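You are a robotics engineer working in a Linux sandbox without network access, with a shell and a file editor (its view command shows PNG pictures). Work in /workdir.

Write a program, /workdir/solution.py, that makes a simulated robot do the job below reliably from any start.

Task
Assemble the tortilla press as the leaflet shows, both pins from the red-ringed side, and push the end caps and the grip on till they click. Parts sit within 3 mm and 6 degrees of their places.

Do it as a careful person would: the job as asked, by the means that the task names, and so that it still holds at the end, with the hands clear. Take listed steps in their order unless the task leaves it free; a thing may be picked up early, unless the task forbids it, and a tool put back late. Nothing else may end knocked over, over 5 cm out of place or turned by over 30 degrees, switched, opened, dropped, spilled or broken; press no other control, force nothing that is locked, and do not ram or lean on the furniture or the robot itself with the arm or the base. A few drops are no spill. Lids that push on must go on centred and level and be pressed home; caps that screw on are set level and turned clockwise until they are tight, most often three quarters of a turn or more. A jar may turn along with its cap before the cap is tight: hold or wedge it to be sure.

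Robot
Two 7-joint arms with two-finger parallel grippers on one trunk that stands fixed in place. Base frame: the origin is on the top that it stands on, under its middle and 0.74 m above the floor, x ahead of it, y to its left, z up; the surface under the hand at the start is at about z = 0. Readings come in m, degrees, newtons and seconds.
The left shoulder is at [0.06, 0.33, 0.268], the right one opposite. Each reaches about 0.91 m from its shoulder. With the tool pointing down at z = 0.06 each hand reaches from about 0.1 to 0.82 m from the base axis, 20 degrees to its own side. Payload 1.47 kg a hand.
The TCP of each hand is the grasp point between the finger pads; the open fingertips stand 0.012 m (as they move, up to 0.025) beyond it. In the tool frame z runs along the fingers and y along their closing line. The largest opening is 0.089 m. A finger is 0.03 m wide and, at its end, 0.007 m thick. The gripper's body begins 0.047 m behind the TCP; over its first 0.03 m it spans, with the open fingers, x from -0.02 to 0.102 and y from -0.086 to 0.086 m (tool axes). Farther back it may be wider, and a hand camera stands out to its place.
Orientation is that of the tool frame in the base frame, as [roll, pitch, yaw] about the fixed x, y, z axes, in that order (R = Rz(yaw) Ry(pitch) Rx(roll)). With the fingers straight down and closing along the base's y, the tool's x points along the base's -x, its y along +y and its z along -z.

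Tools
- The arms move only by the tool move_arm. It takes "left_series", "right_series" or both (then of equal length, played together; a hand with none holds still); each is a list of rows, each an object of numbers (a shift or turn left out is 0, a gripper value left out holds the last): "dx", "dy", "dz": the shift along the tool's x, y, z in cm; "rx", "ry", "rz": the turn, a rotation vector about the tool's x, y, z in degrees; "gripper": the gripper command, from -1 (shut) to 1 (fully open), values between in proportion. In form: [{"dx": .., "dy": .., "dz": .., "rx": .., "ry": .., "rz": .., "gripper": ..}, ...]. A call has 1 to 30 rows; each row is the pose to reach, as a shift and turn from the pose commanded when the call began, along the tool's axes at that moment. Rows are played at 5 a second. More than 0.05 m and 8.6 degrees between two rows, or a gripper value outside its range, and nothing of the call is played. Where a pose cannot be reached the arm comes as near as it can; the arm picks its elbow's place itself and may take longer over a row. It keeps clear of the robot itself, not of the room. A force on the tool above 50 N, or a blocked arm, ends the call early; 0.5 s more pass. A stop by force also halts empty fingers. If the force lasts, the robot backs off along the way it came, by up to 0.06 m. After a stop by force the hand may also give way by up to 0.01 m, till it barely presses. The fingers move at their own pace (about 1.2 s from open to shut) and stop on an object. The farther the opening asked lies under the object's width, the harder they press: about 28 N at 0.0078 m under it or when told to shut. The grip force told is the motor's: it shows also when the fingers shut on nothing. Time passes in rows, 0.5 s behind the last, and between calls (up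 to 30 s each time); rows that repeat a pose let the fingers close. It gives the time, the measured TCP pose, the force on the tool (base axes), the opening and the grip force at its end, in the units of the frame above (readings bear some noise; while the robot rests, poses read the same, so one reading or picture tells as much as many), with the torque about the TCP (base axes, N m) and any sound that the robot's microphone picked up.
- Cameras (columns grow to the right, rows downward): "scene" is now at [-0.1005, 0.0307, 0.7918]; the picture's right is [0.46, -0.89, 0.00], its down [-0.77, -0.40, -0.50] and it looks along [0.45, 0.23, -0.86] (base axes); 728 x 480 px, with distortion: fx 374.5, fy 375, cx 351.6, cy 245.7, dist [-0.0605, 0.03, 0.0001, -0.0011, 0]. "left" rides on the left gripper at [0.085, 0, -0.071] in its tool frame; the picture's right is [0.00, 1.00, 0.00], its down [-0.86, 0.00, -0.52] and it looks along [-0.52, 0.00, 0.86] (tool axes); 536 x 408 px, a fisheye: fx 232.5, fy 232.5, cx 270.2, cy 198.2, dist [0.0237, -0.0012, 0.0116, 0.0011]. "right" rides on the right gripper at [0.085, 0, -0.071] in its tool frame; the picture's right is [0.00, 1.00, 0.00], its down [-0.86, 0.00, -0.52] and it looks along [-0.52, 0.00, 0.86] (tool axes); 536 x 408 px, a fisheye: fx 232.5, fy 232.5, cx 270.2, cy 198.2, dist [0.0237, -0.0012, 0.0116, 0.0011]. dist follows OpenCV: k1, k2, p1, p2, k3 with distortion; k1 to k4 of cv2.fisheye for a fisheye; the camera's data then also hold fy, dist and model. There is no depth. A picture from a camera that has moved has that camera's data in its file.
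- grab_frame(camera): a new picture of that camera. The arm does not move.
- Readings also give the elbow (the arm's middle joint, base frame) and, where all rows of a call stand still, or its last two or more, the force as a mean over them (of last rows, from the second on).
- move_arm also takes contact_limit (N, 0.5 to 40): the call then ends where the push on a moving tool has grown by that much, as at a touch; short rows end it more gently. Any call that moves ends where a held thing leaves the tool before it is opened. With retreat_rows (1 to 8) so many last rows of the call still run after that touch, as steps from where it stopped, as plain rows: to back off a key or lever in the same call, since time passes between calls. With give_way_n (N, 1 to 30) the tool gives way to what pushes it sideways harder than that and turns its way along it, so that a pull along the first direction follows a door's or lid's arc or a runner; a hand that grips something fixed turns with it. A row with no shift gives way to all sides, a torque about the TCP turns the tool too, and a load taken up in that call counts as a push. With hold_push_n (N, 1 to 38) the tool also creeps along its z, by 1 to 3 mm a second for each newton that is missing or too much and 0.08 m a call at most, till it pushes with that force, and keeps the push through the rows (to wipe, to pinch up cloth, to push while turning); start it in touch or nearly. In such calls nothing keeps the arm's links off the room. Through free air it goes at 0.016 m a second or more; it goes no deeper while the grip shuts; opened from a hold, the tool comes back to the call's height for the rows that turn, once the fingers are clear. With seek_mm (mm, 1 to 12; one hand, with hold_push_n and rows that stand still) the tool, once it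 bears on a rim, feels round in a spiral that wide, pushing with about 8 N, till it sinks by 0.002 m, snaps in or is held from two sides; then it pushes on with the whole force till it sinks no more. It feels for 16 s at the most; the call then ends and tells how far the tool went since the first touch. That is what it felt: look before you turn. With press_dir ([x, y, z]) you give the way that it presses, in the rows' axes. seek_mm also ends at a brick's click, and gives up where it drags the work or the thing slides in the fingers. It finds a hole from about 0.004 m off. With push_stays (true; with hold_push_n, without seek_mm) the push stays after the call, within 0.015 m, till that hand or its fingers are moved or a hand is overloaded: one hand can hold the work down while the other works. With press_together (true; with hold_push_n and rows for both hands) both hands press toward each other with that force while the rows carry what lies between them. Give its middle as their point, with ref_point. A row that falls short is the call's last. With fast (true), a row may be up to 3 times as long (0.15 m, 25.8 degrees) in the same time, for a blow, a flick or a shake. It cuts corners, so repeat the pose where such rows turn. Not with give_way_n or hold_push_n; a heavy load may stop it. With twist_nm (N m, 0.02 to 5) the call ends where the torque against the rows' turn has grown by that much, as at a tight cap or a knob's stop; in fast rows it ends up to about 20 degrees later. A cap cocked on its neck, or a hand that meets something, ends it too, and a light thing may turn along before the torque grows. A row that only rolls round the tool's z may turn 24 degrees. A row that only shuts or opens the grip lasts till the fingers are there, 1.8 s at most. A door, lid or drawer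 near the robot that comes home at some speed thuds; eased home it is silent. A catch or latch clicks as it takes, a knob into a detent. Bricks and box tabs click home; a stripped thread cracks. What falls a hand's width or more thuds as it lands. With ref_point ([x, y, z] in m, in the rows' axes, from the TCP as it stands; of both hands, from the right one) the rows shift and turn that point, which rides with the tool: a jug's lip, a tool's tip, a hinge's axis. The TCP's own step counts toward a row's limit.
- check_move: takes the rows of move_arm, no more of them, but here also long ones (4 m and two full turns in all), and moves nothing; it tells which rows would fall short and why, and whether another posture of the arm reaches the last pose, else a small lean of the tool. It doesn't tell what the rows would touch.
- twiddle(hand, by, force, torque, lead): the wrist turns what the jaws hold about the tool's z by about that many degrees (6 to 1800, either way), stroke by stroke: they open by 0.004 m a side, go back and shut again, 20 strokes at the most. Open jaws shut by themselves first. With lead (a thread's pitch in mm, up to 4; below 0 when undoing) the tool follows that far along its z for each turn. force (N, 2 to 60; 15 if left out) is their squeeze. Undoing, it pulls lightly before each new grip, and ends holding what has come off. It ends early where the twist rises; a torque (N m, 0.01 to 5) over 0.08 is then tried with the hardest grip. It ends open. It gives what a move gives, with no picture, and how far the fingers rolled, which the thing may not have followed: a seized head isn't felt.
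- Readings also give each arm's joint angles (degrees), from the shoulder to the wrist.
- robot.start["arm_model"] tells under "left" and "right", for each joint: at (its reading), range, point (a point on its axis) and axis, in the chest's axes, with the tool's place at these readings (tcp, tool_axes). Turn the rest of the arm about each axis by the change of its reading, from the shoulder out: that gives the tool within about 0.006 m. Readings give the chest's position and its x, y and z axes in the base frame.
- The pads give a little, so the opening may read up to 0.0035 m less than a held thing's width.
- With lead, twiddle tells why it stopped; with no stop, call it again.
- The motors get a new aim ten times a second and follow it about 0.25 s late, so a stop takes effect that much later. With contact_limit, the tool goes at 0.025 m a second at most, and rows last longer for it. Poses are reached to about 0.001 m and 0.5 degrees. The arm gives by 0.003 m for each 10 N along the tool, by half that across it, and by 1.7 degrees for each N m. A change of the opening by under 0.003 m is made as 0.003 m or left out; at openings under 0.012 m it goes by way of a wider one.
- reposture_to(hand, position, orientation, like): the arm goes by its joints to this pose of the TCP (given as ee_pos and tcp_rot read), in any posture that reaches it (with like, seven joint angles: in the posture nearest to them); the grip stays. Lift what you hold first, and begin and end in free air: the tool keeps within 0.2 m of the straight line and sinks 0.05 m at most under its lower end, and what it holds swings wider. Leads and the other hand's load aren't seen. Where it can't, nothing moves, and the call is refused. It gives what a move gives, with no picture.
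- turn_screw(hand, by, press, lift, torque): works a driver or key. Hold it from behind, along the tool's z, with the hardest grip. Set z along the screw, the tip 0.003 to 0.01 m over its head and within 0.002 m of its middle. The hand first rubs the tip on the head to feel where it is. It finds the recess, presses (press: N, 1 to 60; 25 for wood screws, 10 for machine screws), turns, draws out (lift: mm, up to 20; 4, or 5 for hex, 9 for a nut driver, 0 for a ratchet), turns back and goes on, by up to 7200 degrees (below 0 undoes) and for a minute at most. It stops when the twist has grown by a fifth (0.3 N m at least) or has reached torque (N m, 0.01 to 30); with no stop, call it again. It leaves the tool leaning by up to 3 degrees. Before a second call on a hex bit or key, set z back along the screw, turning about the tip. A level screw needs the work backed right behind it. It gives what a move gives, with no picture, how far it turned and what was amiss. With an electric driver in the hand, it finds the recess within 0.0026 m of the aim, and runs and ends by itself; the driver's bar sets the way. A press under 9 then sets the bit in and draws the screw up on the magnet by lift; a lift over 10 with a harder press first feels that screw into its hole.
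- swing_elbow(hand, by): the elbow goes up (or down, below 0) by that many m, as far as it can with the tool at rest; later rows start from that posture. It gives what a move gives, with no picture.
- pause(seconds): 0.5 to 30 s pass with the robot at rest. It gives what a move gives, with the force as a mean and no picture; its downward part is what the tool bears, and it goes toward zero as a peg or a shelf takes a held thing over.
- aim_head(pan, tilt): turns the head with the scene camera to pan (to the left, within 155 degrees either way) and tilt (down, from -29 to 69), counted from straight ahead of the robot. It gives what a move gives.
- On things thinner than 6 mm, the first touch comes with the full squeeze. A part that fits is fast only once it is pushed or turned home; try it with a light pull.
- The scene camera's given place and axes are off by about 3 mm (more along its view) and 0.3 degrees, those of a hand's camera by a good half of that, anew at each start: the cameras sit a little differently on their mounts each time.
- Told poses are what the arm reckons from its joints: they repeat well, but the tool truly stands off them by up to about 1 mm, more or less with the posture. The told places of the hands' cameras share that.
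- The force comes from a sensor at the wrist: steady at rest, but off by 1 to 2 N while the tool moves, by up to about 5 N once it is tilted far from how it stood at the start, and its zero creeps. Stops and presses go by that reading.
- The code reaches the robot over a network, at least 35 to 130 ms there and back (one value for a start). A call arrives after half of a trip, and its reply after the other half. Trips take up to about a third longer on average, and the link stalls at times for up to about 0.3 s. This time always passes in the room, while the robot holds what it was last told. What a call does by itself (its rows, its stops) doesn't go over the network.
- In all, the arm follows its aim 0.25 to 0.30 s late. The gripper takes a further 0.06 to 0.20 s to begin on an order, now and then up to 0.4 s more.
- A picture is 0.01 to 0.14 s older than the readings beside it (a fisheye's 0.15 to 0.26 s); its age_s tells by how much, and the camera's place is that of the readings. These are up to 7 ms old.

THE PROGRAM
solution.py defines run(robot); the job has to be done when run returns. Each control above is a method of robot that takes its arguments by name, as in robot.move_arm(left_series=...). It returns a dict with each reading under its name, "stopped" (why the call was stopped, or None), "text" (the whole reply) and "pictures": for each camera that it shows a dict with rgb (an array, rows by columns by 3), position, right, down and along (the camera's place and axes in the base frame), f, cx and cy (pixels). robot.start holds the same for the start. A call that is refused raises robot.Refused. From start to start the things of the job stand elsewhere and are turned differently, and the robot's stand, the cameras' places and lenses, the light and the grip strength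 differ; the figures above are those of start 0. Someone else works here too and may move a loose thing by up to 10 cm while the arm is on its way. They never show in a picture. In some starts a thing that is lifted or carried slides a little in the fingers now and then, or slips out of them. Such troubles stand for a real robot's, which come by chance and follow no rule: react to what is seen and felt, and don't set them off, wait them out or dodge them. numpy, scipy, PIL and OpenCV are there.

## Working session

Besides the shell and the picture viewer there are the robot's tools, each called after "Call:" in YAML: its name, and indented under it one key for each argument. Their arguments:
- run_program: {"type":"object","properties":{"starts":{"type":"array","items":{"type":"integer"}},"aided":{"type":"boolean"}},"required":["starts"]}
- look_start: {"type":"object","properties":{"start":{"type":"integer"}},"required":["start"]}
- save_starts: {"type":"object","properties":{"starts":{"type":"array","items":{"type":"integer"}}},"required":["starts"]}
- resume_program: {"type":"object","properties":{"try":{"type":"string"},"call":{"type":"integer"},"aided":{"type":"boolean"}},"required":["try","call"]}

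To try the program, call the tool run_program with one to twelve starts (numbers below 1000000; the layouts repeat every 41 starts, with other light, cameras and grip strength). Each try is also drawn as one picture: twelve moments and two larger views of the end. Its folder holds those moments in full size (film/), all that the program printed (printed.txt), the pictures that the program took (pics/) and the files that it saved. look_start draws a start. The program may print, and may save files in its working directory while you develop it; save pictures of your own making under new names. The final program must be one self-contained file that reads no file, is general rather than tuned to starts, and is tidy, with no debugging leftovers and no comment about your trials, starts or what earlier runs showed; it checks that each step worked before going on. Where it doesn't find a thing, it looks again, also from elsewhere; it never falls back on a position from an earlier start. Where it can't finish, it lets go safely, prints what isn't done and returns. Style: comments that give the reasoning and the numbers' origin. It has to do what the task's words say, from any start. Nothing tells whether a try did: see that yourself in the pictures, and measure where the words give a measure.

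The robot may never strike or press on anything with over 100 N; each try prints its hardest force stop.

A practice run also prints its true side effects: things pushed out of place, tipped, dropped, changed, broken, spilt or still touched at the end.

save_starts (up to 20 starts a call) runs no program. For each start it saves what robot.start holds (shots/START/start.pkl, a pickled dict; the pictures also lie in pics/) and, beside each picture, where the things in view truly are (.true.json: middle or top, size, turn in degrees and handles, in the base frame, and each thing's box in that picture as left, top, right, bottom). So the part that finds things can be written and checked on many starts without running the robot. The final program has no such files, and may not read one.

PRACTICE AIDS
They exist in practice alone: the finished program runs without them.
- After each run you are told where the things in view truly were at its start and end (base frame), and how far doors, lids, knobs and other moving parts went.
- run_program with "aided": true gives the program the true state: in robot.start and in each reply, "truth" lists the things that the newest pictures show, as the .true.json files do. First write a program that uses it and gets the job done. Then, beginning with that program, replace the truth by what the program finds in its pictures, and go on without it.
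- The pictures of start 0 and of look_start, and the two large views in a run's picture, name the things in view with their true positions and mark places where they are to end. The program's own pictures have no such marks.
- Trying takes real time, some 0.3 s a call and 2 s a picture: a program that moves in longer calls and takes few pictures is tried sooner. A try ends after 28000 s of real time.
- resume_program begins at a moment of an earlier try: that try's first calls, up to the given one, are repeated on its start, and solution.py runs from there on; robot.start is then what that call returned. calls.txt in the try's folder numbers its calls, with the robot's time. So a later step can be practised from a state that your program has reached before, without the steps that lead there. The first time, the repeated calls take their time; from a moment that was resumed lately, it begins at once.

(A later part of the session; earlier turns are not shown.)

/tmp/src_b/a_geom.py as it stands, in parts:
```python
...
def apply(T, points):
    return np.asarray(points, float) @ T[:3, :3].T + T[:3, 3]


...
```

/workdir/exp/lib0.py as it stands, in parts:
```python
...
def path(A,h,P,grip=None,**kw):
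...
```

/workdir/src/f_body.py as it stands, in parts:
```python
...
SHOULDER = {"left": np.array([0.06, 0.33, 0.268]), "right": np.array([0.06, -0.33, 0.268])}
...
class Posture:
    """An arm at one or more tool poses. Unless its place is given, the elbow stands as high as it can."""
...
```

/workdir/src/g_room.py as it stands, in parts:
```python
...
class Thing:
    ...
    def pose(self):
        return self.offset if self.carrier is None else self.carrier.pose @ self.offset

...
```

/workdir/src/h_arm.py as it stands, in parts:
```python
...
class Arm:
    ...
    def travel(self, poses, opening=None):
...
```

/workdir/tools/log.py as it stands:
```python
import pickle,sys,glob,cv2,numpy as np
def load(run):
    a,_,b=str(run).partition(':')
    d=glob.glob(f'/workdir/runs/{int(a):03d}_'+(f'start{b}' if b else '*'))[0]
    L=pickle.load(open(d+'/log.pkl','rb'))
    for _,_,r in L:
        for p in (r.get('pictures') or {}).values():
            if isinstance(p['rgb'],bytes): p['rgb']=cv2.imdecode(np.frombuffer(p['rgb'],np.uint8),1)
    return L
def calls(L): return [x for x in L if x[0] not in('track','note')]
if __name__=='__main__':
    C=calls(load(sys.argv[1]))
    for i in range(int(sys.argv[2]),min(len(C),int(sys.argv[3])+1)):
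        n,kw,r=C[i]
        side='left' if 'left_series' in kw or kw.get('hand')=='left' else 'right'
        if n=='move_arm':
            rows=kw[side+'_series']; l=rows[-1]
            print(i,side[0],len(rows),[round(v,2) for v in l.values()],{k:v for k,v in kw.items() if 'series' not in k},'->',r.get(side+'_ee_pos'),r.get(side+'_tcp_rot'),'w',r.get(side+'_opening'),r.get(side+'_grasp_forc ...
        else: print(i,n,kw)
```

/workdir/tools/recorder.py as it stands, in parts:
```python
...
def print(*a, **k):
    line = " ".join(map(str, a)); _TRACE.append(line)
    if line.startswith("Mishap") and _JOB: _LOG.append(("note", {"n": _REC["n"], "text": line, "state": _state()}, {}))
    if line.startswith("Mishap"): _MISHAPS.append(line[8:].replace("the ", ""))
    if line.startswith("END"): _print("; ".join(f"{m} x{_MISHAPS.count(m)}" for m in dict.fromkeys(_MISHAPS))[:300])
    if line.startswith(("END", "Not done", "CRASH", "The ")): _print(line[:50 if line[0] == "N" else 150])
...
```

```bash
cd /workdir && python3 tools/log.py 25:62 36 60 j | cut -c1-260; cat src/f_body.py
```

```text
36 r 1 [0.0, 0.0, 0.0, 0.0, 0.0, 0.0] {} -> [0.4674, -0.3226, 0.0303] [-180.0, 0.2, 44.9] w 0.026 28.0 F [0.1, 0.1, 0.9] 81.3   [-28.1, 12.3, 27.8, 141.7, -12.5, 28.0, -34.6]
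37 r 4 [0.0, 0.0, -4.5, 0.0, 0.0, 0.0] {} -> [0.4675, -0.3229, 0.0754] [-180.0, 0.3, 44.8] w 0.026 27.6 F [0.1, 0.1, -1.0] 82.7   [-29.7, 4.3, 30.6, 141.0, -4.1, 35.6, -40.7]
38 r 19 [5.67, -8.7, -4.01, -0.0, 0.0, -91.73] {} -> [0.4472, -0.2208, 0.1151] [-179.9, 0.0, 136.1] w 0.026 28.1 F [-0.1, 0.0, -0.6] 87.2   [-13.6, -3.2, 29.3, 140.4, 2.2, 42.4, -122.0]
39 grab_frame {'camera': 'right'}
40 r 13 [0.02, 0.04, 5.12, -0.04, -0.39, -0.49] {'contact_limit': 5} -> [0.447, -0.2204, 0.0645] [-179.9, 0.3, 137.1] w 0.026 28.1 F [0.1, -0.4, -0.7] 90.7   [-13.1, 5.0, 28.6, 142.6, -4.9, 33.0, -117.5]
41 grab_frame {'camera': 'right'}
42 r 3 [0.01, -0.11, 0.02, -0.03, -0.22, 0.55] {'contact_limit': 5} -> [0.4464, -0.2211, 0.0642] [-179.9, 0.4, 136.6] w 0.026 28.2 F [0.0, 0.0, -0.4] 92.2   [-13.1, 4.8, 28.6, 142.9, -5.0, 32.9, -116.9]
43 r 7 [0.01, -0.0, 1.4, 0.0, 0.0, 0.0] {'contact_limit': 4} -> [0.4467, -0.2215, 0.0541] [-179.9, 0.2, 136.5] w 0.026 28.1 F [-0.1, -0.4, 0.1] 94.1 stopped in row 7 (right hand): the force on the tool changed  [-12.5, 6.6, 27.6, 143.0, -6.4, 31.2, -116.1]
44 r 1 [0.0, 0.0, 0.0, 0.0, 0.0, 0.0, -0.1] {} -> [0.4457, -0.2208, 0.0541] [-180.0, 0.7, 136.6] w 0.04 0.1 F [0.1, -0.3, 0.2] 95.3   [-12.2, 6.4, 27.7, 143.4, -7.1, 30.8, -115.2]
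45 r 4 [-0.02, -0.01, -4.5, 0.0, 0.0, 0.0] {} -> [0.4458, -0.2205, 0.0991] [-180.0, 0.7, 136.6] w 0.04 0.1 F [0.1, 0.1, 0.2] 96.7   [-12.5, -1.3, 28.6, 141.9, -0.1, 38.8, -120.4]
46 grab_frame {'camera': 'right'}
47 l 25 [-47.02, -29.7, 4.03, 0.04, 0.1, -69.04] {} -> [0.069, 0.1165, 0.2544] [179.4, -2.9, -128.0] w 0.0888 0.0 F [-0.2, 0.0, 0.1] 103.0 stopped in row 18 (left hand): the arm was blocked (upper ar  [-16.9, 89.1, 142.2, 150.4, -41.6, 109.2, 16.0]
48 l 12 [-11.99, -24.85, 8.58, 2.11, -2.29, -62.12] {} -> [0.1284, 0.072, 0.2238] [179.4, -1.6, -109.7] w 0.0888 0.0 F [-0.2, 0.0, 0.1] 105.7 stopped in row 5 (left hand): the arm was blocked (upper arm  [-18.8, 92.0, 131.5, 146.8, -54.6, 111.4, 25.0]
49 l 11 [-15.2, -23.2, 5.72, 1.37, -1.15, -58.82] {} -> [0.15, 0.0651, 0.2179] [179.4, -1.5, -104.3] w 0.0888 0.0 F [0.0, 0.1, 0.0] 106.8 stopped in row 3 (left hand): the arm was blocked (upper arm  [-21.2, 91.9, 129.3, 145.6, -57.1, 111.1, 26.2]
50 l 10 [-1.03, -9.56, 13.47, 1.35, -1.03, -61.4, -0.33] {} -> [0.151, 0.063, 0.2131] [179.5, -1.2, -102.6] w 0.0456 1.7 F [-0.3, 0.1, 0.1] 107.8 stopped in row 2 (left hand): the arm was blocked (upper arm  [-21.5, 91.5, 128.3, 145.8, -57.7, 110.4, 27.5]
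51 r 3 [-0.03, 0.0, -2.06, 0.0, 0.0, 0.0] {} -> [0.4457, -0.2202, 0.1196] [-180.0, 0.7, 136.6] w 0.04 0.1 F [-0.3, -0.3, 0.2] 108.9   [-12.1, -4.2, 28.3, 140.8, 2.0, 42.6, -122.0]
52 l 13 [-3.34, -18.18, 5.08, 1.3, -0.59, -85.56] {} -> [0.1437, 0.0523, 0.2137] [179.3, -1.2, -100.6] w 0.03 0.2 F [0.0, 0.2, 0.1] 110.8 stopped in row 2 (left hand): the arm was blocked (upper arm  [-19.7, 89.4, 127.3, 144.7, -57.8, 108.6, 30.4]
53 l 15 [-12.95, -23.42, 4.81, 1.55, -0.29, -98.56] {} -> [0.1652, 0.0489, 0.2082] [179.2, -1.1, -91.7] w 0.03 0.1 F [0.1, 0.1, 0.0] 112.7 stopped in row 3 (left hand): the arm was blocked (upper arm  [-19.7, 93.2, 126.3, 143.4, -61.2, 112.0, 37.0]
54 l 18 [-18.93, -26.57, 4.09, 1.57, -0.04, -104.66] {} -> [0.1865, 0.0322, 0.2107] [179.3, 0.0, -84.0] w 0.03 0.1 F [0.3, 0.0, -0.1] 114.8 stopped in row 4 (left hand): the arm was blocked (upper arm  [-19.4, 89.5, 124.0, 138.8, -62.3, 110.7, 40.8]
55 l 8 [4.6, -6.42, 4.99, 0.65, 0.32, -51.96] {} -> [0.2547, -0.0071, 0.1603] [179.9, -0.2, -31.7] w 0.03 0.1 F [0.1, 0.1, 0.0] 117.1   [-22.9, 84.2, 111.0, 133.0, -71.3, 101.0, 81.2]
56 swing_elbow {'hand': 'left', 'by': 0.249799850593109}
57 swing_elbow {'hand': 'left', 'by': 0.2}
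58 reposture_to {'hand': 'left', 'position': [0.2545, -0.0073, 0.1601], 'orientation': [179.9, -0.1, -32.3], 'like': [60.39999999999998, 0, 0, 139.9, -4.4, 50.3, 31.1]}
59 l 4 [-4.02, -4.1, 7.79, 0.17, -0.32, 10.5, -0.33] {} -> [0.2427, 0.0494, 0.082] [-180.0, 0.1, -42.7] w 0.03 0.1 F [0.0, 0.0, 0.1] 125.9   [57.0, -10.2, -0.1, 155.3, 0.1, 35.0, 14.1]
60 grab_frame {'camera': 'left'}


# ----------------------------------------------------------------------------
# The robot's own body (lengths from its arm_model; girths from its pictures, rounded up)
# ----------------------------------------------------------------------------

SHOULDER = {"left": np.array([0.06, 0.33, 0.268]), "right": np.array([0.06, -0.33, 0.268])}
OTHER = {"left": "right", "right": "left"}
OPEN = 0.0889               # the widest opening
UPPER_ARM, FOREARM = 0.2977, 0.3512
FOREARM_KINK = np.radians(12.75)    # between the forearm's tube and the line from elbow to wrist
COLUMN = Shape([lathe("z", (0, 0, 0), [(0, 66), (20, 66)], "white", 12),
                lathe("z", (0, 0, 0), [(20, 50), (190, 50)], "white", 12),
                lathe("z", (0, 0, 0), [(190, 60), (230, 72), (330, 72)], "white", 12)], (), 50)
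# The head's pole leans back from a round foot and passes through a flat bracket.
POLE = Shape([lathe("z", (0, 0, 0), [(0, 54), (50, 50), (60, 36), (90, 30)], "black", 12),
              box((-110, 67), (-26, 26), (90, 107), "black"),
              Solid([ring("z", (x, 0, 0), z, 30, 12) for x, z in ((-10, 90), (-150, 700))], "black")], (), 50)

# A hand's camera in its tool frame, and the outline of the wide open fingers as it sees them (mm).
CAMERA = pose((0.085, 0, -0.0703), turn("y", -31.164)[:3, :3] @ turn("z", 90)[:3, :3])
FINGER_EDGES = Shape([], [edge for s in (1, -1) for ends in (
    [(-15, 44.75, -20), (-15, 44.8, 9)], [(-12, 44.7, 11.5), (11, 44.7, 11.5)], [(15, 47, 11.23), (15, 50.2, 11.23)],
    [(15, 52.2, 3), (15, 52.2, 10)], [(15, 53.3, -19), (15, 52.6, -3)])
    for edge in mark(np.multiply(ends, (1, s, 1)) - CAMERA[:3, 3] / MM, (1, 0, -1))], 1.0)


def fingertip(opening):
    """How far the fingertips stand beyond the TCP: they swing on links of 55 mm."""
    return np.sqrt(0.055 ** 2 - (opening / 2 - 0.009) ** 2) - 0.030


def upright(p, yaw, lean=0.0):
    """A tool pose with the fingers down and the camera towards yaw; leaning lowers the camera."""
    return pose(p) @ turn("z", yaw) @ turn("y", lean) @ turn("x", 180)


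def hand_balls(opening):
    """Balls (x, y, z, radius) that fill the hand, in the tool frame. The fingers' come first."""
    h, t = opening / 2 / MM, fingertip(opening) / MM
    half = [(x, h + 4, t - back, 4.5) for x in (-11, 0, 11) for back in (4, 13, 24)]
    half += [(x, h + 9, t - 23, 8) for x in (-6, 6)]
    half += [(x, h + 11, t - 44, 15) for x in (-7, 7)]
    half += [(0, 0.75 * h + 22, 0.75 * t - 55, 22), (0, h / 2 + 35, t / 2 - 66, 27), (0, 15, -84, 42), (0, 12, -115, 45)]
    balls = [(x, s * y, z, r) for x, y, z, r in half for s in (1, -1)]
    balls += [(82, 0, -72, 28), (62, 0, -105, 28), (45, 0, -135, 28), (0, 0, -155, 50), (0, 0, -200, 50),
              (0, 0, -247, 52)]
    return np.array(balls) * MM


def hand_outline(opening):
    """Convex pieces (points in the tool frame) of what a hand's camera sees of its own hand."""
    h, t = opening / 2 / MM, fingertip(opening) / MM
    pad = [(x, h + y, t - back) for x in (-15, 15) for y in (0, 8) for back in (0, 36)]
    back = [(x, h + y, t - back) for x in (-12, 12) for y in (4, 15) for back in (17, 40)]
    knuckle = [(x, h + y, t - back) for x in (-16, 16) for y, back in ((4, 36), (8, 31), (20, 33), (4, 50))]
    link = knuckle + [(x, y, -62) for x in (-16, 16) for y in (h / 2 + 4, 44 + h / 2)]
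    pieces = [np.array(piece) * (1, s, 1) for piece in (pad, back, link) for s in (1, -1)]
    pieces += [np.array([(x, y, z) for x, z in ((20, -47), (60, -90)) for y in (k, k + 20)])
               for k in range(-60, 60, 20)]
    return [piece * MM for piece in pieces]


FINGER_BALLS, HAND_BALLS = 26, len(hand_balls(OPEN))
ARM_BALLS = HAND_BALLS + 10


class Posture:
    """An arm at one or more tool poses. Unless its place is given, the elbow stands as high as it can."""

    def __init__(self, side, poses, opening=OPEN, elbow=None):
        self.poses = np.reshape(poses, (-1, 4, 4))
        self.shoulder, self.opening = SHOULDER[side], opening
        x, z, tcp = self.poses[:, :3, 0], self.poses[:, :3, 2], self.poses[:, :3, 3]
        # The wrist's middle lies 247 mm behind the TCP and 76 mm aside, towards the elbow.
        top = tcp - 0.247 * z
        out = unit(across((top - self.shoulder) * (1, 1, 0), z))
        for _ in range(3):
            self.wrist = top - 0.076 * out
            line = unit(self.wrist - self.shoulder)
            span = dot(self.wrist - self.shoulder, line)
            cos = np.clip((UPPER_ARM ** 2 + span ** 2 - FOREARM ** 2) / (2 * UPPER_ARM * span), -1, 1)
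            self.elbow = self.shoulder + UPPER_ARM * (cos * line + np.sqrt(1 - cos ** 2) * unit(across(UP, line)))
            if elbow is not None:
                self.elbow = np.tile(elbow, (len(z), 1))
            self.tube = unit(self.wrist - self.elbow)
            outer = unit(across(self.elbow - self.shoulder, self.tube))
            self.tube = np.cos(FOREARM_KINK) * self.tube - np.sin(FOREARM_KINK) * outer
            bent = across(self.tube, z)
            out = unit(bent) * np.where(dot(bent, out) < 0, -1, 1)
        self.span = span[:, 0]
        self.bend = np.degrees(np.arctan2(dot(self.tube, out), dot(self.tube, z)))[:, 0]
        self.roll = np.degrees(np.arctan2(dot(np.cross(x, out), z), dot(x, out)))[:, 0]

    def slack(self):
        """How far (m) each pose is inside the reach. The arm stretches to 0.649 m and folds to 0.132 m
        from shoulder to wrist, and a wrist that is nearly straight would spin round."""
        return np.minimum(np.minimum(0.640 - self.span, self.span - 0.150), (self.bend - 10) * 0.004)

    def balls(self):
        """Middles (poses x balls x 3) and radii, from the fingers to the upper arm."""
        hand = hand_balls(self.opening)
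        middles = hand[:, :3] @ self.poses[:, :3, :3].transpose(0, 2, 1) + self.poses[:, None, :3, 3]
        links = [self.wrist - back * self.tube for back in (0, 0.07, 0.14, 0.21, 0.28)]
        links += [self.shoulder + share * (self.elbow - self.shoulder) for share in (1, 0.75, 0.5, 0.25, 0)]
        radii = [0.06, 0.06, 0.055, 0.055, 0.065, 0.09, 0.07, 0.07, 0.085, 0.10]
        return np.concatenate([middles, np.stack(links, 1)], 1), np.r_[hand[:, 3], radii]


def apart(balls, others):
    """The narrowest gap between two arms, for each pose of the one and each of the other."""
    (middles, radii), (other_middles, other_radii) = balls, others
    middles, radii = middles[:, FINGER_BALLS - 4:], radii[FINGER_BALLS - 4:]
    other_middles, other_radii = other_middles[:, FINGER_BALLS - 4:], other_radii[FINGER_BALLS - 4:]
    away = np.linalg.norm(middles[:, None, :, None] - other_middles[None, :, None, :], axis=-1)
    return (away - radii[:, None] - other_radii).min((2, 3))
```

```bash
cd /workdir && grep -A1 -h "track base" runs/02[2-5]_start*/trace.txt | grep "track plate True" | grep -v held | awk '{print}' | cut -c1-100 | awk '{s=$0; sub(/.*d=\(/,"",s); split(s,a," "); if (a[1]*a[1]+a[2]*a[2]>3) print}'; python3 tools/log.py 25:52 86 98 | cut -c1-200; cat tools/moves.py | head -30
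```

```text
   #75 track plate True 0.49/0.78/0.78 n=324 d=(-1.8 -5.7 0.0 | 0.0 0.0 0.6)
   #141 track plate True 0.76/0.76/0.76 n=323 d=(-0.7 -3.0 0.0 | 0.0 0.0 -0.6)
   #81 track plate True 0.68/0.68/0.68 n=317 d=(0.4 3.0 0.0 | 0.0 0.0 0.8)
   #76 track plate True 0.60/0.73/0.73 n=326 d=(-0.9 -4.8 0.0 | 0.0 0.0 -0.5)
   #297 track plate True 0.66/0.66/0.74 n=219 d=(2.2 2.5 2.5 | 0.0 0.0 -0.6)
   #301 track plate True 0.55/0.70/0.86 n=216 d=(-2.6 -7.6 -1.2 | 0.0 0.0 -0.0)
   #123 track plate True 0.77/0.77/0.77 n=325 d=(-1.6 -2.1 0.0 | 0.0 0.0 -0.0)
   #84 track plate True 0.76/0.76/0.76 n=322 d=(-0.6 2.2 0.0 | 0.0 0.0 -0.4)
   #86 track plate True 0.48/0.62/0.61 n=333 d=(1.5 -3.4 0.0 | 0.0 0.0 -0.7)
   #92 track plate True 0.84/0.84/0.84 n=339 d=(-1.2 2.8 0.0 | 0.0 0.0 0.8)
   #267 track plate True 0.86/0.86/0.87 n=223 d=(-1.4 4.0 -0.3 | 0.0 0.0 0.2)
   #277 track plate True 0.74/0.87/0.88 n=228 d=(1.3 -4.2 -0.0 | 0.0 0.0 0.2)
   #97 track plate True 0.78/0.82/0.82 n=322 d=(-1.6 -5.1 0.0 | 0.0 0.0 0.2)
   #90 track plate True 0.81/0.81/0.81 n=324 d=(-1.1 -2.5 0.0 | 0.0 0.0 0.5)
   #218 track plate True 0.52/0.94/0.95 n=229 d=(-1.2 5.3 0.1 | 0.0 0.0 0.3)
   #222 track plate True 0.41/0.74/0.79 n=233 d=(0.7 -4.8 0.3 | 0.0 0.0 0.5)
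   #74 track plate True 0.86/0.86/0.86 n=318 d=(0.6 -2.5 0.0 | 0.0 0.0 -0.6)
   #92 track plate True 0.62/0.63/0.64 n=319 d=(-0.6 -3.7 0.0 | 0.0 0.0 0.1)
   #235 track plate True 0.60/0.62/0.72 n=225 d=(3.7 1.2 3.1 | 0.0 0.0 1.4)
   #238 track plate True 0.42/0.64/0.73 n=207 d=(-3.6 -1.7 -2.6 | 0.0 0.0 0.9)
   #83 track plate True 0.79/0.79/0.79 n=318 d=(-1.4 1.2 0.0 | 0.0 0.0 0.4)
   #218 track plate True 0.66/0.66/0.74 n=223 d=(1.8 3.1 3.2 | 0.0 0.0 -0.6)
86 r 19 [-31.2, 27.74, -4.12, 0.05, -0.18, 30.46, 0.39] {} -> [0.3972, 0.2504, 0.1109] [179.9, 0.1, 179.8] w 0.062 0.0 F [0.2, 0.1, 0.1] 167.8   
87 grab_frame {'camera': 'right'}
88 r 18 [0.03, -0.08, 7.53, 0.12, 0.03, 0.06] {'contact_limit': 6} -> [0.3975, 0.2497, 0.0354] [-179.7, 0.4, 179.8] w 0.062 0.0 F [0.1, -0.1, 0.0] 172.3   
89 r 1 [0.0, 0.0, 0.0, 0.0, 0.0, 0.0, -1.0] {} -> [0.3974, 0.2499, 0.0355] [-179.8, 0.5, 179.9] w 0.0449 23.9 F [0.3, 0.1, 0.8] 174.2   
90 r 1 [0.0, 0.0, 0.0, 0.0, 0.0, 0.0] {} -> [0.3974, 0.2499, 0.0355] [-179.8, 0.5, 179.9] w 0.0449 24.1 F [0.3, 0.5, 0.7] 175.0   
91 r 30 [14.93, -21.72, -0.0, 0.0, -0.0, 89.28] {} -> [0.245, 0.0379, 0.0369] [179.7, -0.7, 90.5] w 0.0449 24.1 F [-0.4, 9.1, 0.0] 181.7   
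92 r 30 [8.37, 15.2, 0.0, 0.0, 0.0, -88.83] {} -> [0.3989, 0.1183, 0.0359] [-179.6, 0.3, 178.6] w 0.0451 24.6 F [2.5, -0.4, -0.3] 188.3   
93 r 5 [0.55, 4.05, -0.0, -0.0, 0.0, -15.45] {} -> [0.3947, 0.1586, 0.0357] [-179.5, 0.2, -165.8] w 0.0451 23.8 F [1.7, -4.5, 2.4] 190.0   
94 r 1 [0.0, 0.0, 0.0, 0.0, 0.0, 0.0, 0.39] {} -> [0.3947, 0.1587, 0.0357] [-179.6, 0.2, -166.0] w 0.062 0.1 F [0.2, 0.0, 0.0] 192.0   
95 r 5 [0.0, 0.0, -7.5, 0.0, 0.0, 0.0] {} -> [0.393, 0.1594, 0.1113] [-179.6, 0.2, -165.5] w 0.062 0.0 F [0.2, 0.1, -0.2] 193.6   
96 r 16 [10.2, 0.01, -2.93, -0.0, -0.0, 104.65, 1.0] {} -> [0.295, 0.1332, 0.1407] [-180.0, 0.1, 89.9] w 0.0889 0.1 F [0.1, -0.2, -0.1] 197.7   
97 grab_frame {'camera': 'right'}
98 l 4 [-0.0, -0.01, -4.98, 0.0, 0.0, 0.0] {} -> [0.3094, 0.5837, 0.1203] [180.0, 0.0, 90.2] w 0.0889 0.0 F [-0.1, 0.0, 0.2] 201.2   
"""moves.py RUN:start name...: when things moved (truth)."""
import sys; sys.path.insert(0,'/workdir/tools')
from log import *
last={}
for i,(n,kw,r) in enumerate(calls(load(sys.argv[1]))):
    for x in r.get('truth') or []:
        if any(a in x['name'] for a in sys.argv[2:]):
            v=(tuple(list(x.values())[1]),([round(v,1) for k,v in x.items() if 'turn' in k or 'yaw' in k]+[0])[0])
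            k=x['name']
            if k not in last or np.abs(np.subtract(last[k][0],v[0])).max()>0.0015 or abs(last[k][1]-v[1])>1.1:
                print(i,n,r.get('time_s'),k,v); last[k]=v
```

```bash
cd /workdir && python3 tools/log.py 25:62 0 36 j | grep -E "^[0-9]+ (l|swing|repos)" | cut -c1-230; sed -n 1,14p runs/025_start62/trace.txt | cut -c1-250; cat tools/slips.py; python3 tools/slips.py 2>&1 | tail -50
```

```text
9 l 30 [26.55, 42.5, 11.47, -0.03, 0.06, -150.12, 1.0] {} -> [0.1975, 0.4317, 0.229] [179.7, -0.2, -29.7] w 0.0888 0.1 F [0.4, 0.3, 0.0] 13.8   [-41.1, -68.0, 2.9, 162.6, 2.9, 85.5, -70.0]
10 l 5 [-3.64, 0.61, 2.87, 0.01, -0.04, -29.95, 1.0] {} -> [0.1626, 0.4445, 0.2003] [179.9, 0.0, 0.1] w 0.0888 0.0 F [0.2, -0.3, 0.2] 15.4   [-53.4, -75.1, 3.8, 169.1, 3.8, 86.1, -52.6]
16 l 30 [-30.34, 24.77, -4.42, 4.45, 0.44, -174.0, 1.0] {} -> [-0.14, 0.1968, 0.244] [180.0, -2.8, 174.1] w 0.0888 0.0 F [-0.1, 0.1, -0.3] 37.5   [58.0, -92.5, 41.4, 147.7, 50.4, 116.6, -103.4]
17 l 9 [13.94, -19.7, 5.11, 0.91, -2.73, -35.93, 1.0] {} -> [-0.3014, 0.0147, 0.2003] [179.7, 0.0, -150.0] w 0.0888 0.0 F [0.2, -0.2, 0.4] 39.9   [24.2, -85.3, 66.4, 110.8, 76.8, 110.4, -59.9]
18 swing_elbow {'hand': 'left', 'by': 0.2443379283362705}
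   swing {'hand': 'left', 'by': 0.2443379283362705} [29.7, -11.5, 105.8, 117.3, 12.9, 60.2, -20.6]
   #19 search base(373.0 -149.5 0.0 | 0.0 0.0 -43.4); liner(541.4 -251.0 0.0 | 0.0 0.0 -135.6); plate(237.1 53.8 0.0 | 0.0 0.0 47.1); lever(257.6 263.9 8.0 | 0.0 0.0 -49.7); grip(44.8 191.6 11.0 | 0.0 0.0 74.4); pin(697.7 -358.8 19.5 | 0.0 0.0 -48.2)
#19 t=41.8 recover 
#19 t=41.8 inspect base
   #21 search base(373.2 -150.4 0.0 | 0.0 0.0 -43.7)
   #21 track base True 0.82/0.82/0.82/0.82/0.37 n=463 d=(-0.0 0.0 0.1 | 0.0 0.0 0.0)
#21 t=57.5 pick liner right lean 0 at (541.4 -251.0 0.0 | 0.0 0.0 -135.6)
   #23 track liner True 0.89/0.89/0.89 n=186 d=(1.4 -0.3 0.0 | 0.0 0.0 0.3)
   #24 t=65.8 r lim=6 F=[0.0, -0.1, 0.1] w=0.04 
   #27 t=69.4 r lim=None F=[0.1, 0.0, 0.4] w=0.0 LEFT
Mishap: the liner slipped out of the fingers
#27 t=69.4 recover 
#29 t=72.2 inspect liner
   #31 search liner(540.4 -250.7 0.0 | 0.0 0.0 -135.5)
"""Where slipped parts landed."""
import sys; sys.path.insert(0,'/workdir/tools')
from held import *
def things(r):
    t=r.get('truth'); return (t.get('things') if isinstance(t,dict) else t) or []
for d in sorted(sum([glob.glob(f'/workdir/runs/{int(r):03d}_*') for r in sys.argv[1:]],[])):
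    if 'slipped' not in open(d+'/trace.txt').read(): continue
    run=d.split('/')[-1].replace('_start',':'); L=pickle.load(open(d+'/log.pkl','rb')); C=calls(L)
    for x in L:
        if x[0]=='note' and 'slipped' in x[1]['text']:
            n=x[1]['n']; name=x[1]['text'].split()[2]; kw=C[n][1]; side='left' if 'left_series' in kw else 'right'; r=C[n][2]
            g=max(k for k in range(n) if C[k][0]=='move_arm' and side+'_series' in C[k][1] and C[k][1][side+'_series'][-1].get('gripper')==-1)
            after=[t for k in range(n,min(n+12,len(C))) for t in things(C[k][2]) if t['name']==NAME[name]]
            B=[t for t in x[1]['state']['things'] if t[0]=='base'][0][1]
            print(run,n,name,'calls after grip',n-g,'dt %.1f'%(r['time_s']-C[g][2]['time_s']),'hand',r[side+'_ee_pos'],'from grip',np.round(1000*np.subtract(r[side+'_ee_pos'],C[g][2][side+'_ee_pos'])),after and (after[-1]['centre'],after[-1]['tilt'],after[-1]['foot_top_z'],'to base',np.round(apply(inv(B),after[-1]['centre'])*1000)))
```

View /workdir/runs/025_start62/film.png

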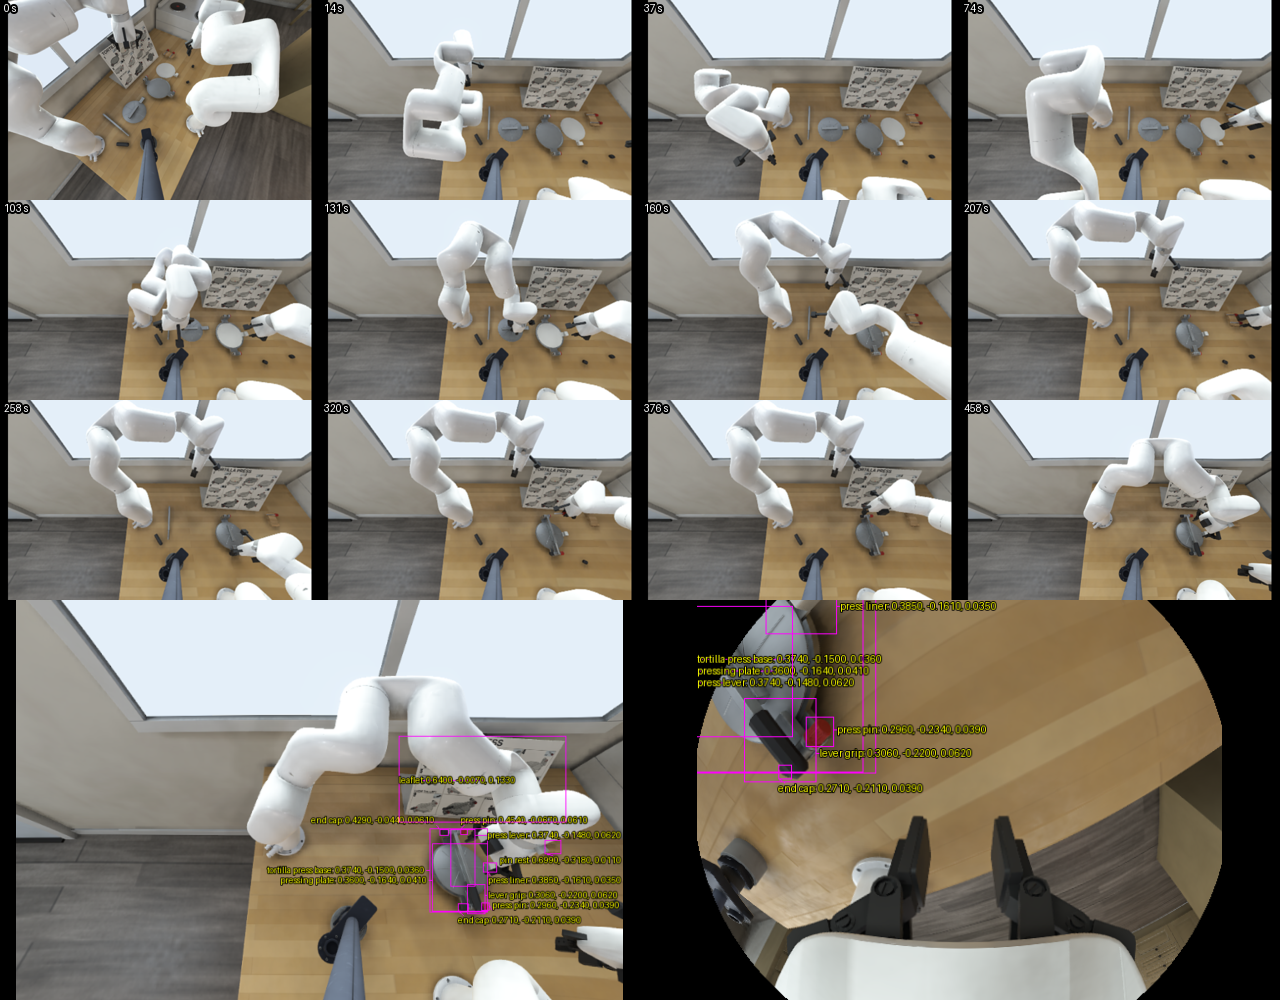

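```bash
cd /workdir && cat tools/log.py | head -20; cat > tools/elbow.py <<'EOF'
"""Elbow's deviation from the natural one after each travel."""
import sys; sys.path.insert(0,'/workdir/tools')
from held import *
rows=[]
for d in sorted(sum([glob.glob(f'/workdir/runs/{int(r):03d}_*') for r in sys.argv[1:]],[])):
    run=d.split('/')[-1].replace('_start',':'); C=calls(pickle.load(open(d+'/log.pkl','rb')))
    last={}
    for n,(name,kw,r) in enumerate(C):
        for side in SHOULDER:
            if side+'_ee_pos' not in r: continue
            T=pose(r[side+'_ee_pos'],Rotation.from_euler('xyz',r[side+'_tcp_rot'],True).as_matrix())
            P=Posture(side,T); dev=np.linalg.norm(P.elbow[0]-r[side+'_elbow'])
            if name=='move_arm' and side+'_series' in kw and side in last:
                T0,dev0,roll0=last[side]; ser=kw[side+'_series']
                pts=np.array([T0[:3,3]]+[apply(T0,np.array([x['dx'],x['dy'],x['dz']])/100) for x in ser])-SHOULDER[side]
                b=np.degrees(np.unwrap(np.arctan2(pts[:,1],pts[:,0])))*np.sign(SHOULDER[side][1]); rad=np.hypot(pts[:,0],pts[:,1])
                rows.append((dev-dev0,dev,dev0,run,n,side[0],len(ser),b[0],b[-1],rad.min(),roll0,P.roll[0],r[side+'_joint angles'][2]))
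            last[side]=(T,dev,P.roll[0])
print(len(rows),np.percentile([r[1] for r in rows],[50,90,99,99.9]))
for r in sorted(rows,reverse=True)[:45]: print('%.2f %.2f %.2f %s #%d %s rows %d bearing %.0f>%.0f rmin %.2f roll %.0f>%.0f j3 %.0f'%r)
pickle.dump(rows,open('/tmp/elbow.pkl','wb'))
EOF
export OMP_NUM_THREADS=1 OPENBLAS_NUM_THREADS=1; python3 tools/elbow.py 23 24 25; python3 tools/slips.py 17 18 19 20 21 22 23 24 25 | cut -c1-130
```

```text
import pickle,sys,glob,cv2,numpy as np
def load(run):
    a,_,b=str(run).partition(':')
    d=glob.glob(f'/workdir/runs/{int(a):03d}_'+(f'start{b}' if b else '*'))[0]
    L=pickle.load(open(d+'/log.pkl','rb'))
    for _,_,r in L:
        for p in (r.get('pictures') or {}).values():
            if isinstance(p['rgb'],bytes): p['rgb']=cv2.imdecode(np.frombuffer(p['rgb'],np.uint8),1)
    return L
def calls(L): return [x for x in L if x[0] not in('track','note')]
if __name__=='__main__':
    C=calls(load(sys.argv[1]))
    for i in range(int(sys.argv[2]),min(len(C),int(sys.argv[3])+1)):
        n,kw,r=C[i]
        side='left' if 'left_series' in kw or kw.get('hand')=='left' else 'right'
        if n=='move_arm':
            rows=kw[side+'_series']; l=rows[-1]
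            print(i,side[0],len(rows),[round(v,2) for v in l.values()],{k:v for k,v in kw.items() if 'series' not in k},'->',r.get(side+'_ee_pos'),r.get(side+'_tcp_rot'),'w',r.get(side+'_opening'),r.get(side+'_grasp_force'),'F',r.get(side+'_wrist_force'),r.get('time_s'),(r.get('stopped') or '')[:60],r.get('heard') or '', r.get(side+'_joint angles') if len(sys.argv)>4 else '')
        else: print(i,n,kw)
5767 [0.03069178 0.09503145 0.23692502 0.41569721]
0.39 0.42 0.03 025:62 #16 l rows 30 bearing 48>-146 rmin 0.15 roll -48>-42 j3 41
0.36 0.40 0.04 025:61 #11 l rows 26 bearing 13>-135 rmin 0.24 roll -133>-15 j3 52
0.35 0.36 0.01 024:48 #13 r rows 30 bearing -39>-129 rmin 0.24 roll 141>28 j3 41
0.33 0.46 0.13 024:50 #11 r rows 30 bearing -26>-130 rmin 0.24 roll -112>-130 j3 47
0.33 0.38 0.05 025:62 #47 l rows 25 bearing -139>-60 rmin 0.21 roll -11>-43 j3 142
0.33 0.34 0.01 024:47 #9 l rows 30 bearing -46>-131 rmin 0.24 roll -134>-18 j3 38
0.32 0.37 0.05 024:48 #241 l rows 24 bearing 69>-76 rmin 0.24 roll -105>107 j3 69
0.32 0.39 0.07 025:52 #335 r rows 26 bearing -36>-125 rmin 0.20 roll -66>-125 j3 50
0.31 0.32 0.01 025:58 #12 l rows 30 bearing 48>-140 rmin 0.15 roll -48>-72 j3 36
0.29 0.29 0.01 025:54 #11 r rows 27 bearing -45>-131 rmin 0.24 roll 135>49 j3 49
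0.28 0.28 0.00 024:33 #9 r rows 25 bearing -51>-132 rmin 0.24 roll 129>49 j3 47
0.27 0.27 0.00 025:54 #195 l rows 29 bearing 46>-79 rmin 0.27 roll -76>127 j3 67
0.27 0.27 0.00 023:30 #122 l rows 20 bearing -0>-73 rmin 0.26 roll -90>120 j3 76
0.26 0.32 0.06 025:52 #14 l rows 24 bearing -9>-131 rmin 0.23 roll 101>100 j3 46
0.26 0.32 0.05 024:51 #14 l rows 24 bearing -6>-131 rmin 0.24 roll 103>100 j3 47
0.26 0.26 0.00 024:27 #9 r rows 28 bearing -34>-127 rmin 0.21 roll 146>83 j3 41
0.26 0.33 0.08 023:27 #7 l rows 30 bearing 17>-134 rmin 0.25 roll 163>147 j3 31
0.23 0.29 0.05 025:57 #12 l rows 22 bearing -29>89 rmin 0.23 roll -152>-149 j3 -43
0.23 0.23 0.01 024:33 #265 l rows 30 bearing 66>-68 rmin 0.24 roll -95>97 j3 57
0.22 0.23 0.00 023:33 #280 l rows 29 bearing 66>-66 rmin 0.24 roll -72>75 j3 54
0.22 0.23 0.01 025:52 #240 l rows 30 bearing 102>-51 rmin 0.22 roll -42>-43 j3 29
0.22 0.24 0.03 023:33 #51 l rows 24 bearing 60>-67 rmin 0.31 roll -90>71 j3 77
0.21 0.22 0.00 023:39 #203 l rows 30 bearing 50>-70 rmin 0.26 roll -58>118 j3 60
0.21 0.26 0.06 025:52 #17 l rows 30 bearing -130>-19 rmin 0.23 roll 100>49 j3 -50
0.20 0.30 0.09 024:27 #298 l rows 30 bearing -43>-42 rmin 0.36 roll -77>140 j3 72
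0.20 0.21 0.00 025:61 #105 r rows 25 bearing 48>-65 rmin 0.30 roll -68>173 j3 63
0.20 0.20 0.00 024:44 #11 l rows 25 bearing -50>-131 rmin 0.24 roll -130>-49 j3 38
0.20 0.25 0.05 024:50 #194 r rows 30 bearing -34>-31 rmin 0.43 roll -132>96 j3 94
0.20 0.43 0.23 025:52 #241 l rows 19 bearing -51>-131 rmin 0.21 roll -43>-19 j3 49
0.20 0.26 0.06 025:52 #182 r rows 19 bearing -127>-26 rmin 0.20 roll 53>124 j3 -37
0.19 0.21 0.02 024:44 #106 r rows 23 bearing 67>-59 rmin 0.29 roll -19>-149 j3 71
0.19 0.20 0.00 024:48 #234 l rows 24 bearing -27>69 rmin 0.24 roll 37>-105 j3 -62
0.18 0.34 0.16 023:33 #74 l rows 30 bearing 29>-17 rmin 0.24 roll -28>-168 j3 -81
0.18 0.18 0.00 023:20 #9 r rows 26 bearing 89>-31 rmin 0.23 roll -91>-91 j3 37
0.18 0.18 0.00 025:59 #78 l rows 30 bearing -85>30 rmin 0.28 roll -5>-4 j3 -39
0.17 0.18 0.01 023:21 #7 l rows 30 bearing -39>-133 rmin 0.24 roll -141>-132 j3 59
0.17 0.18 0.00 024:0 #85 r rows 29 bearing -71>30 rmin 0.26 roll 20>21 j3 -31
0.17 0.18 0.01 025:52 #283 l rows 30 bearing -23>-131 rmin 0.21 roll -7>-19 j3 35
0.17 0.22 0.05 023:33 #40 r rows 10 bearing -86>-39 rmin 0.17 roll 124>141 j3 -51
0.17 0.23 0.06 024:50 #15 r rows 30 bearing -130>21 rmin 0.24 roll -130>-111 j3 -37
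0.16 0.16 0.00 025:60 #37 l rows 16 bearing -37>34 rmin 0.24 roll 131>-47 j3 -52
0.16 0.20 0.04 024:49 #129 r rows 16 bearing 40>-45 rmin 0.16 roll -14>-98 j3 58
0.16 0.27 0.11 024:33 #83 l rows 30 bearing 29>-18 rmin 0.24 roll -29>-168 j3 -82
0.16 0.21 0.05 023:27 #101 r rows 30 bearing -83>-83 rmin 0.14 roll 157>-15 j3 55
0.16 0.18 0.03 023:4 #197 l rows 30 bearing 61>-64 rmin 0.25 roll -98>97 j3 51
017:0 34 plate calls after grip 2 dt 2.2 hand [0.3928, 0.4553, 0.0775] from grip [-0.  0. 44.] ([0.391, 0.466, 0.057], 0, [0.044, 
017:2 31 plate calls after grip 2 dt 2.2 hand [0.4457, 0.0708, 0.0764] from grip [-1.  0. 43.] ([0.432, 0.074, 0.013], 0, [0.0, 0.
017:4 22 liner calls after grip 10 dt 17.1 hand [0.2824, 0.0681, 0.0869] from grip [79. 28. 57.] ([0.341, 0.021, 0.011], 0, [0.0, 
017:4 71 liner calls after grip 3 dt 4.8 hand [0.2823, 0.0726, 0.0849] from grip [ 1. 20. 55.] ([0.227, 0.008, 0.011], 0, [0.0, 0.
019:13 39 plate calls after grip 2 dt 2.1 hand [0.284, 0.4784, 0.0799] from grip [-0.  1. 44.] ([0.268, 0.479, 0.013], 0, [0.0, 0.
019:4 160 lever calls after grip 4 dt 5.7 hand [0.411, 0.4543, 0.0861] from grip [  47. -149.   58.] ([0.373, 0.542, 0.006], 90, [
020:19 198 lever calls after grip 4 dt 6.6 hand [0.3765, 0.3673, 0.0946] from grip [ -28. -229.   66.] ([0.327, 0.438, 0.008], 90,
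020:21 22 liner calls after grip 2 dt 2.2 hand [0.4696, -0.3226, 0.075] from grip [ 1. -0. 45.] ([0.53, -0.263, 0.011], 0, [0.0, 0
020:21 148 lever calls after grip 6 dt 14.6 hand [0.3095, 0.1067, 0.0906] from grip [ 114. -108.   60.] ([0.243, 0.15, 0.006], 90,
020:24 175 lever calls after grip 3 dt 4.5 hand [0.3676, 0.4193, 0.0855] from grip [ -12. -200.   57.] ([0.302, 0.493, 0.008], 90,
020:24 190 lever calls after grip 3 dt 3.6 hand [0.4018, 0.3756, 0.086] from grip [  67. -117.   58.] ([0.346, 0.432, 0.008], 90, 
020:27 202 lever calls after grip 3 dt 5.2 hand [0.44, 0.1403, 0.1052] from grip [-137. -294.   77.] ([0.458, 0.208, 0.008], 90, [
021:34 41 plate calls after grip 2 dt 2.1 hand [0.1583, 0.1136, 0.077] from grip [-1. -1. 44.] ([0.373, -0.155, 0.098], 0, [0.085,
021:38 32 plate calls after grip 2 dt 2.0 hand [0.2679, 0.4794, 0.0778] from grip [-1. -0. 45.] ([0.318, 0.247, 0.097], 0, [0.084,
023:0 125 lever calls after grip 2 dt 2.5 hand [0.3864, 0.6072, 0.0733] from grip [ 1.  0. 45.] ([0.358, 0.251, 0.093], 90, [0.085
024:27 42 plate calls after grip 2 dt 2.3 hand [0.5114, 0.2831, 0.077] from grip [-2. -1. 44.] ([0.353, 0.138, 0.098], 0, [0.084, 
024:33 71 plate calls after grip 2 dt 2.3 hand [0.1171, 0.4845, 0.0813] from grip [ 0. -0. 44.] ([0.357, 0.486, 0.243], 1, [0.227,
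024:33 173 lever calls after grip 3 dt 3.6 hand [0.3551, 0.4939, 0.1383] from grip [-68. -38. 110.] ([0.311, 0.496, 0.008], 90, [0
024:49 155 lever calls after grip 4 dt 6.7 hand [0.2663, 0.0859, 0.1091] from grip [ -73. -123.   81.] ([0.332, 0.224, 0.008], 90,
025:52 107 plate calls after grip 3 dt 4.0 hand [0.2723, 0.1304, 0.1313] from grip [ 1.  0. 70.] ([0.261, 0.127, 0.041], 0, [0.028
025:62 27 liner calls after grip 2 dt 2.2 hand [0.4683, -0.3237, 0.0749] from grip [ 0. -1. 44.] ([0.385, -0.161, 0.096], 0, [0.08
025:63 118 lever calls after grip 4 dt 6.0 hand [0.3028, 0.1239, 0.155] from grip [-47. -71. 127.] ([0.344, 0.188, 0.053], 90, [0.
```

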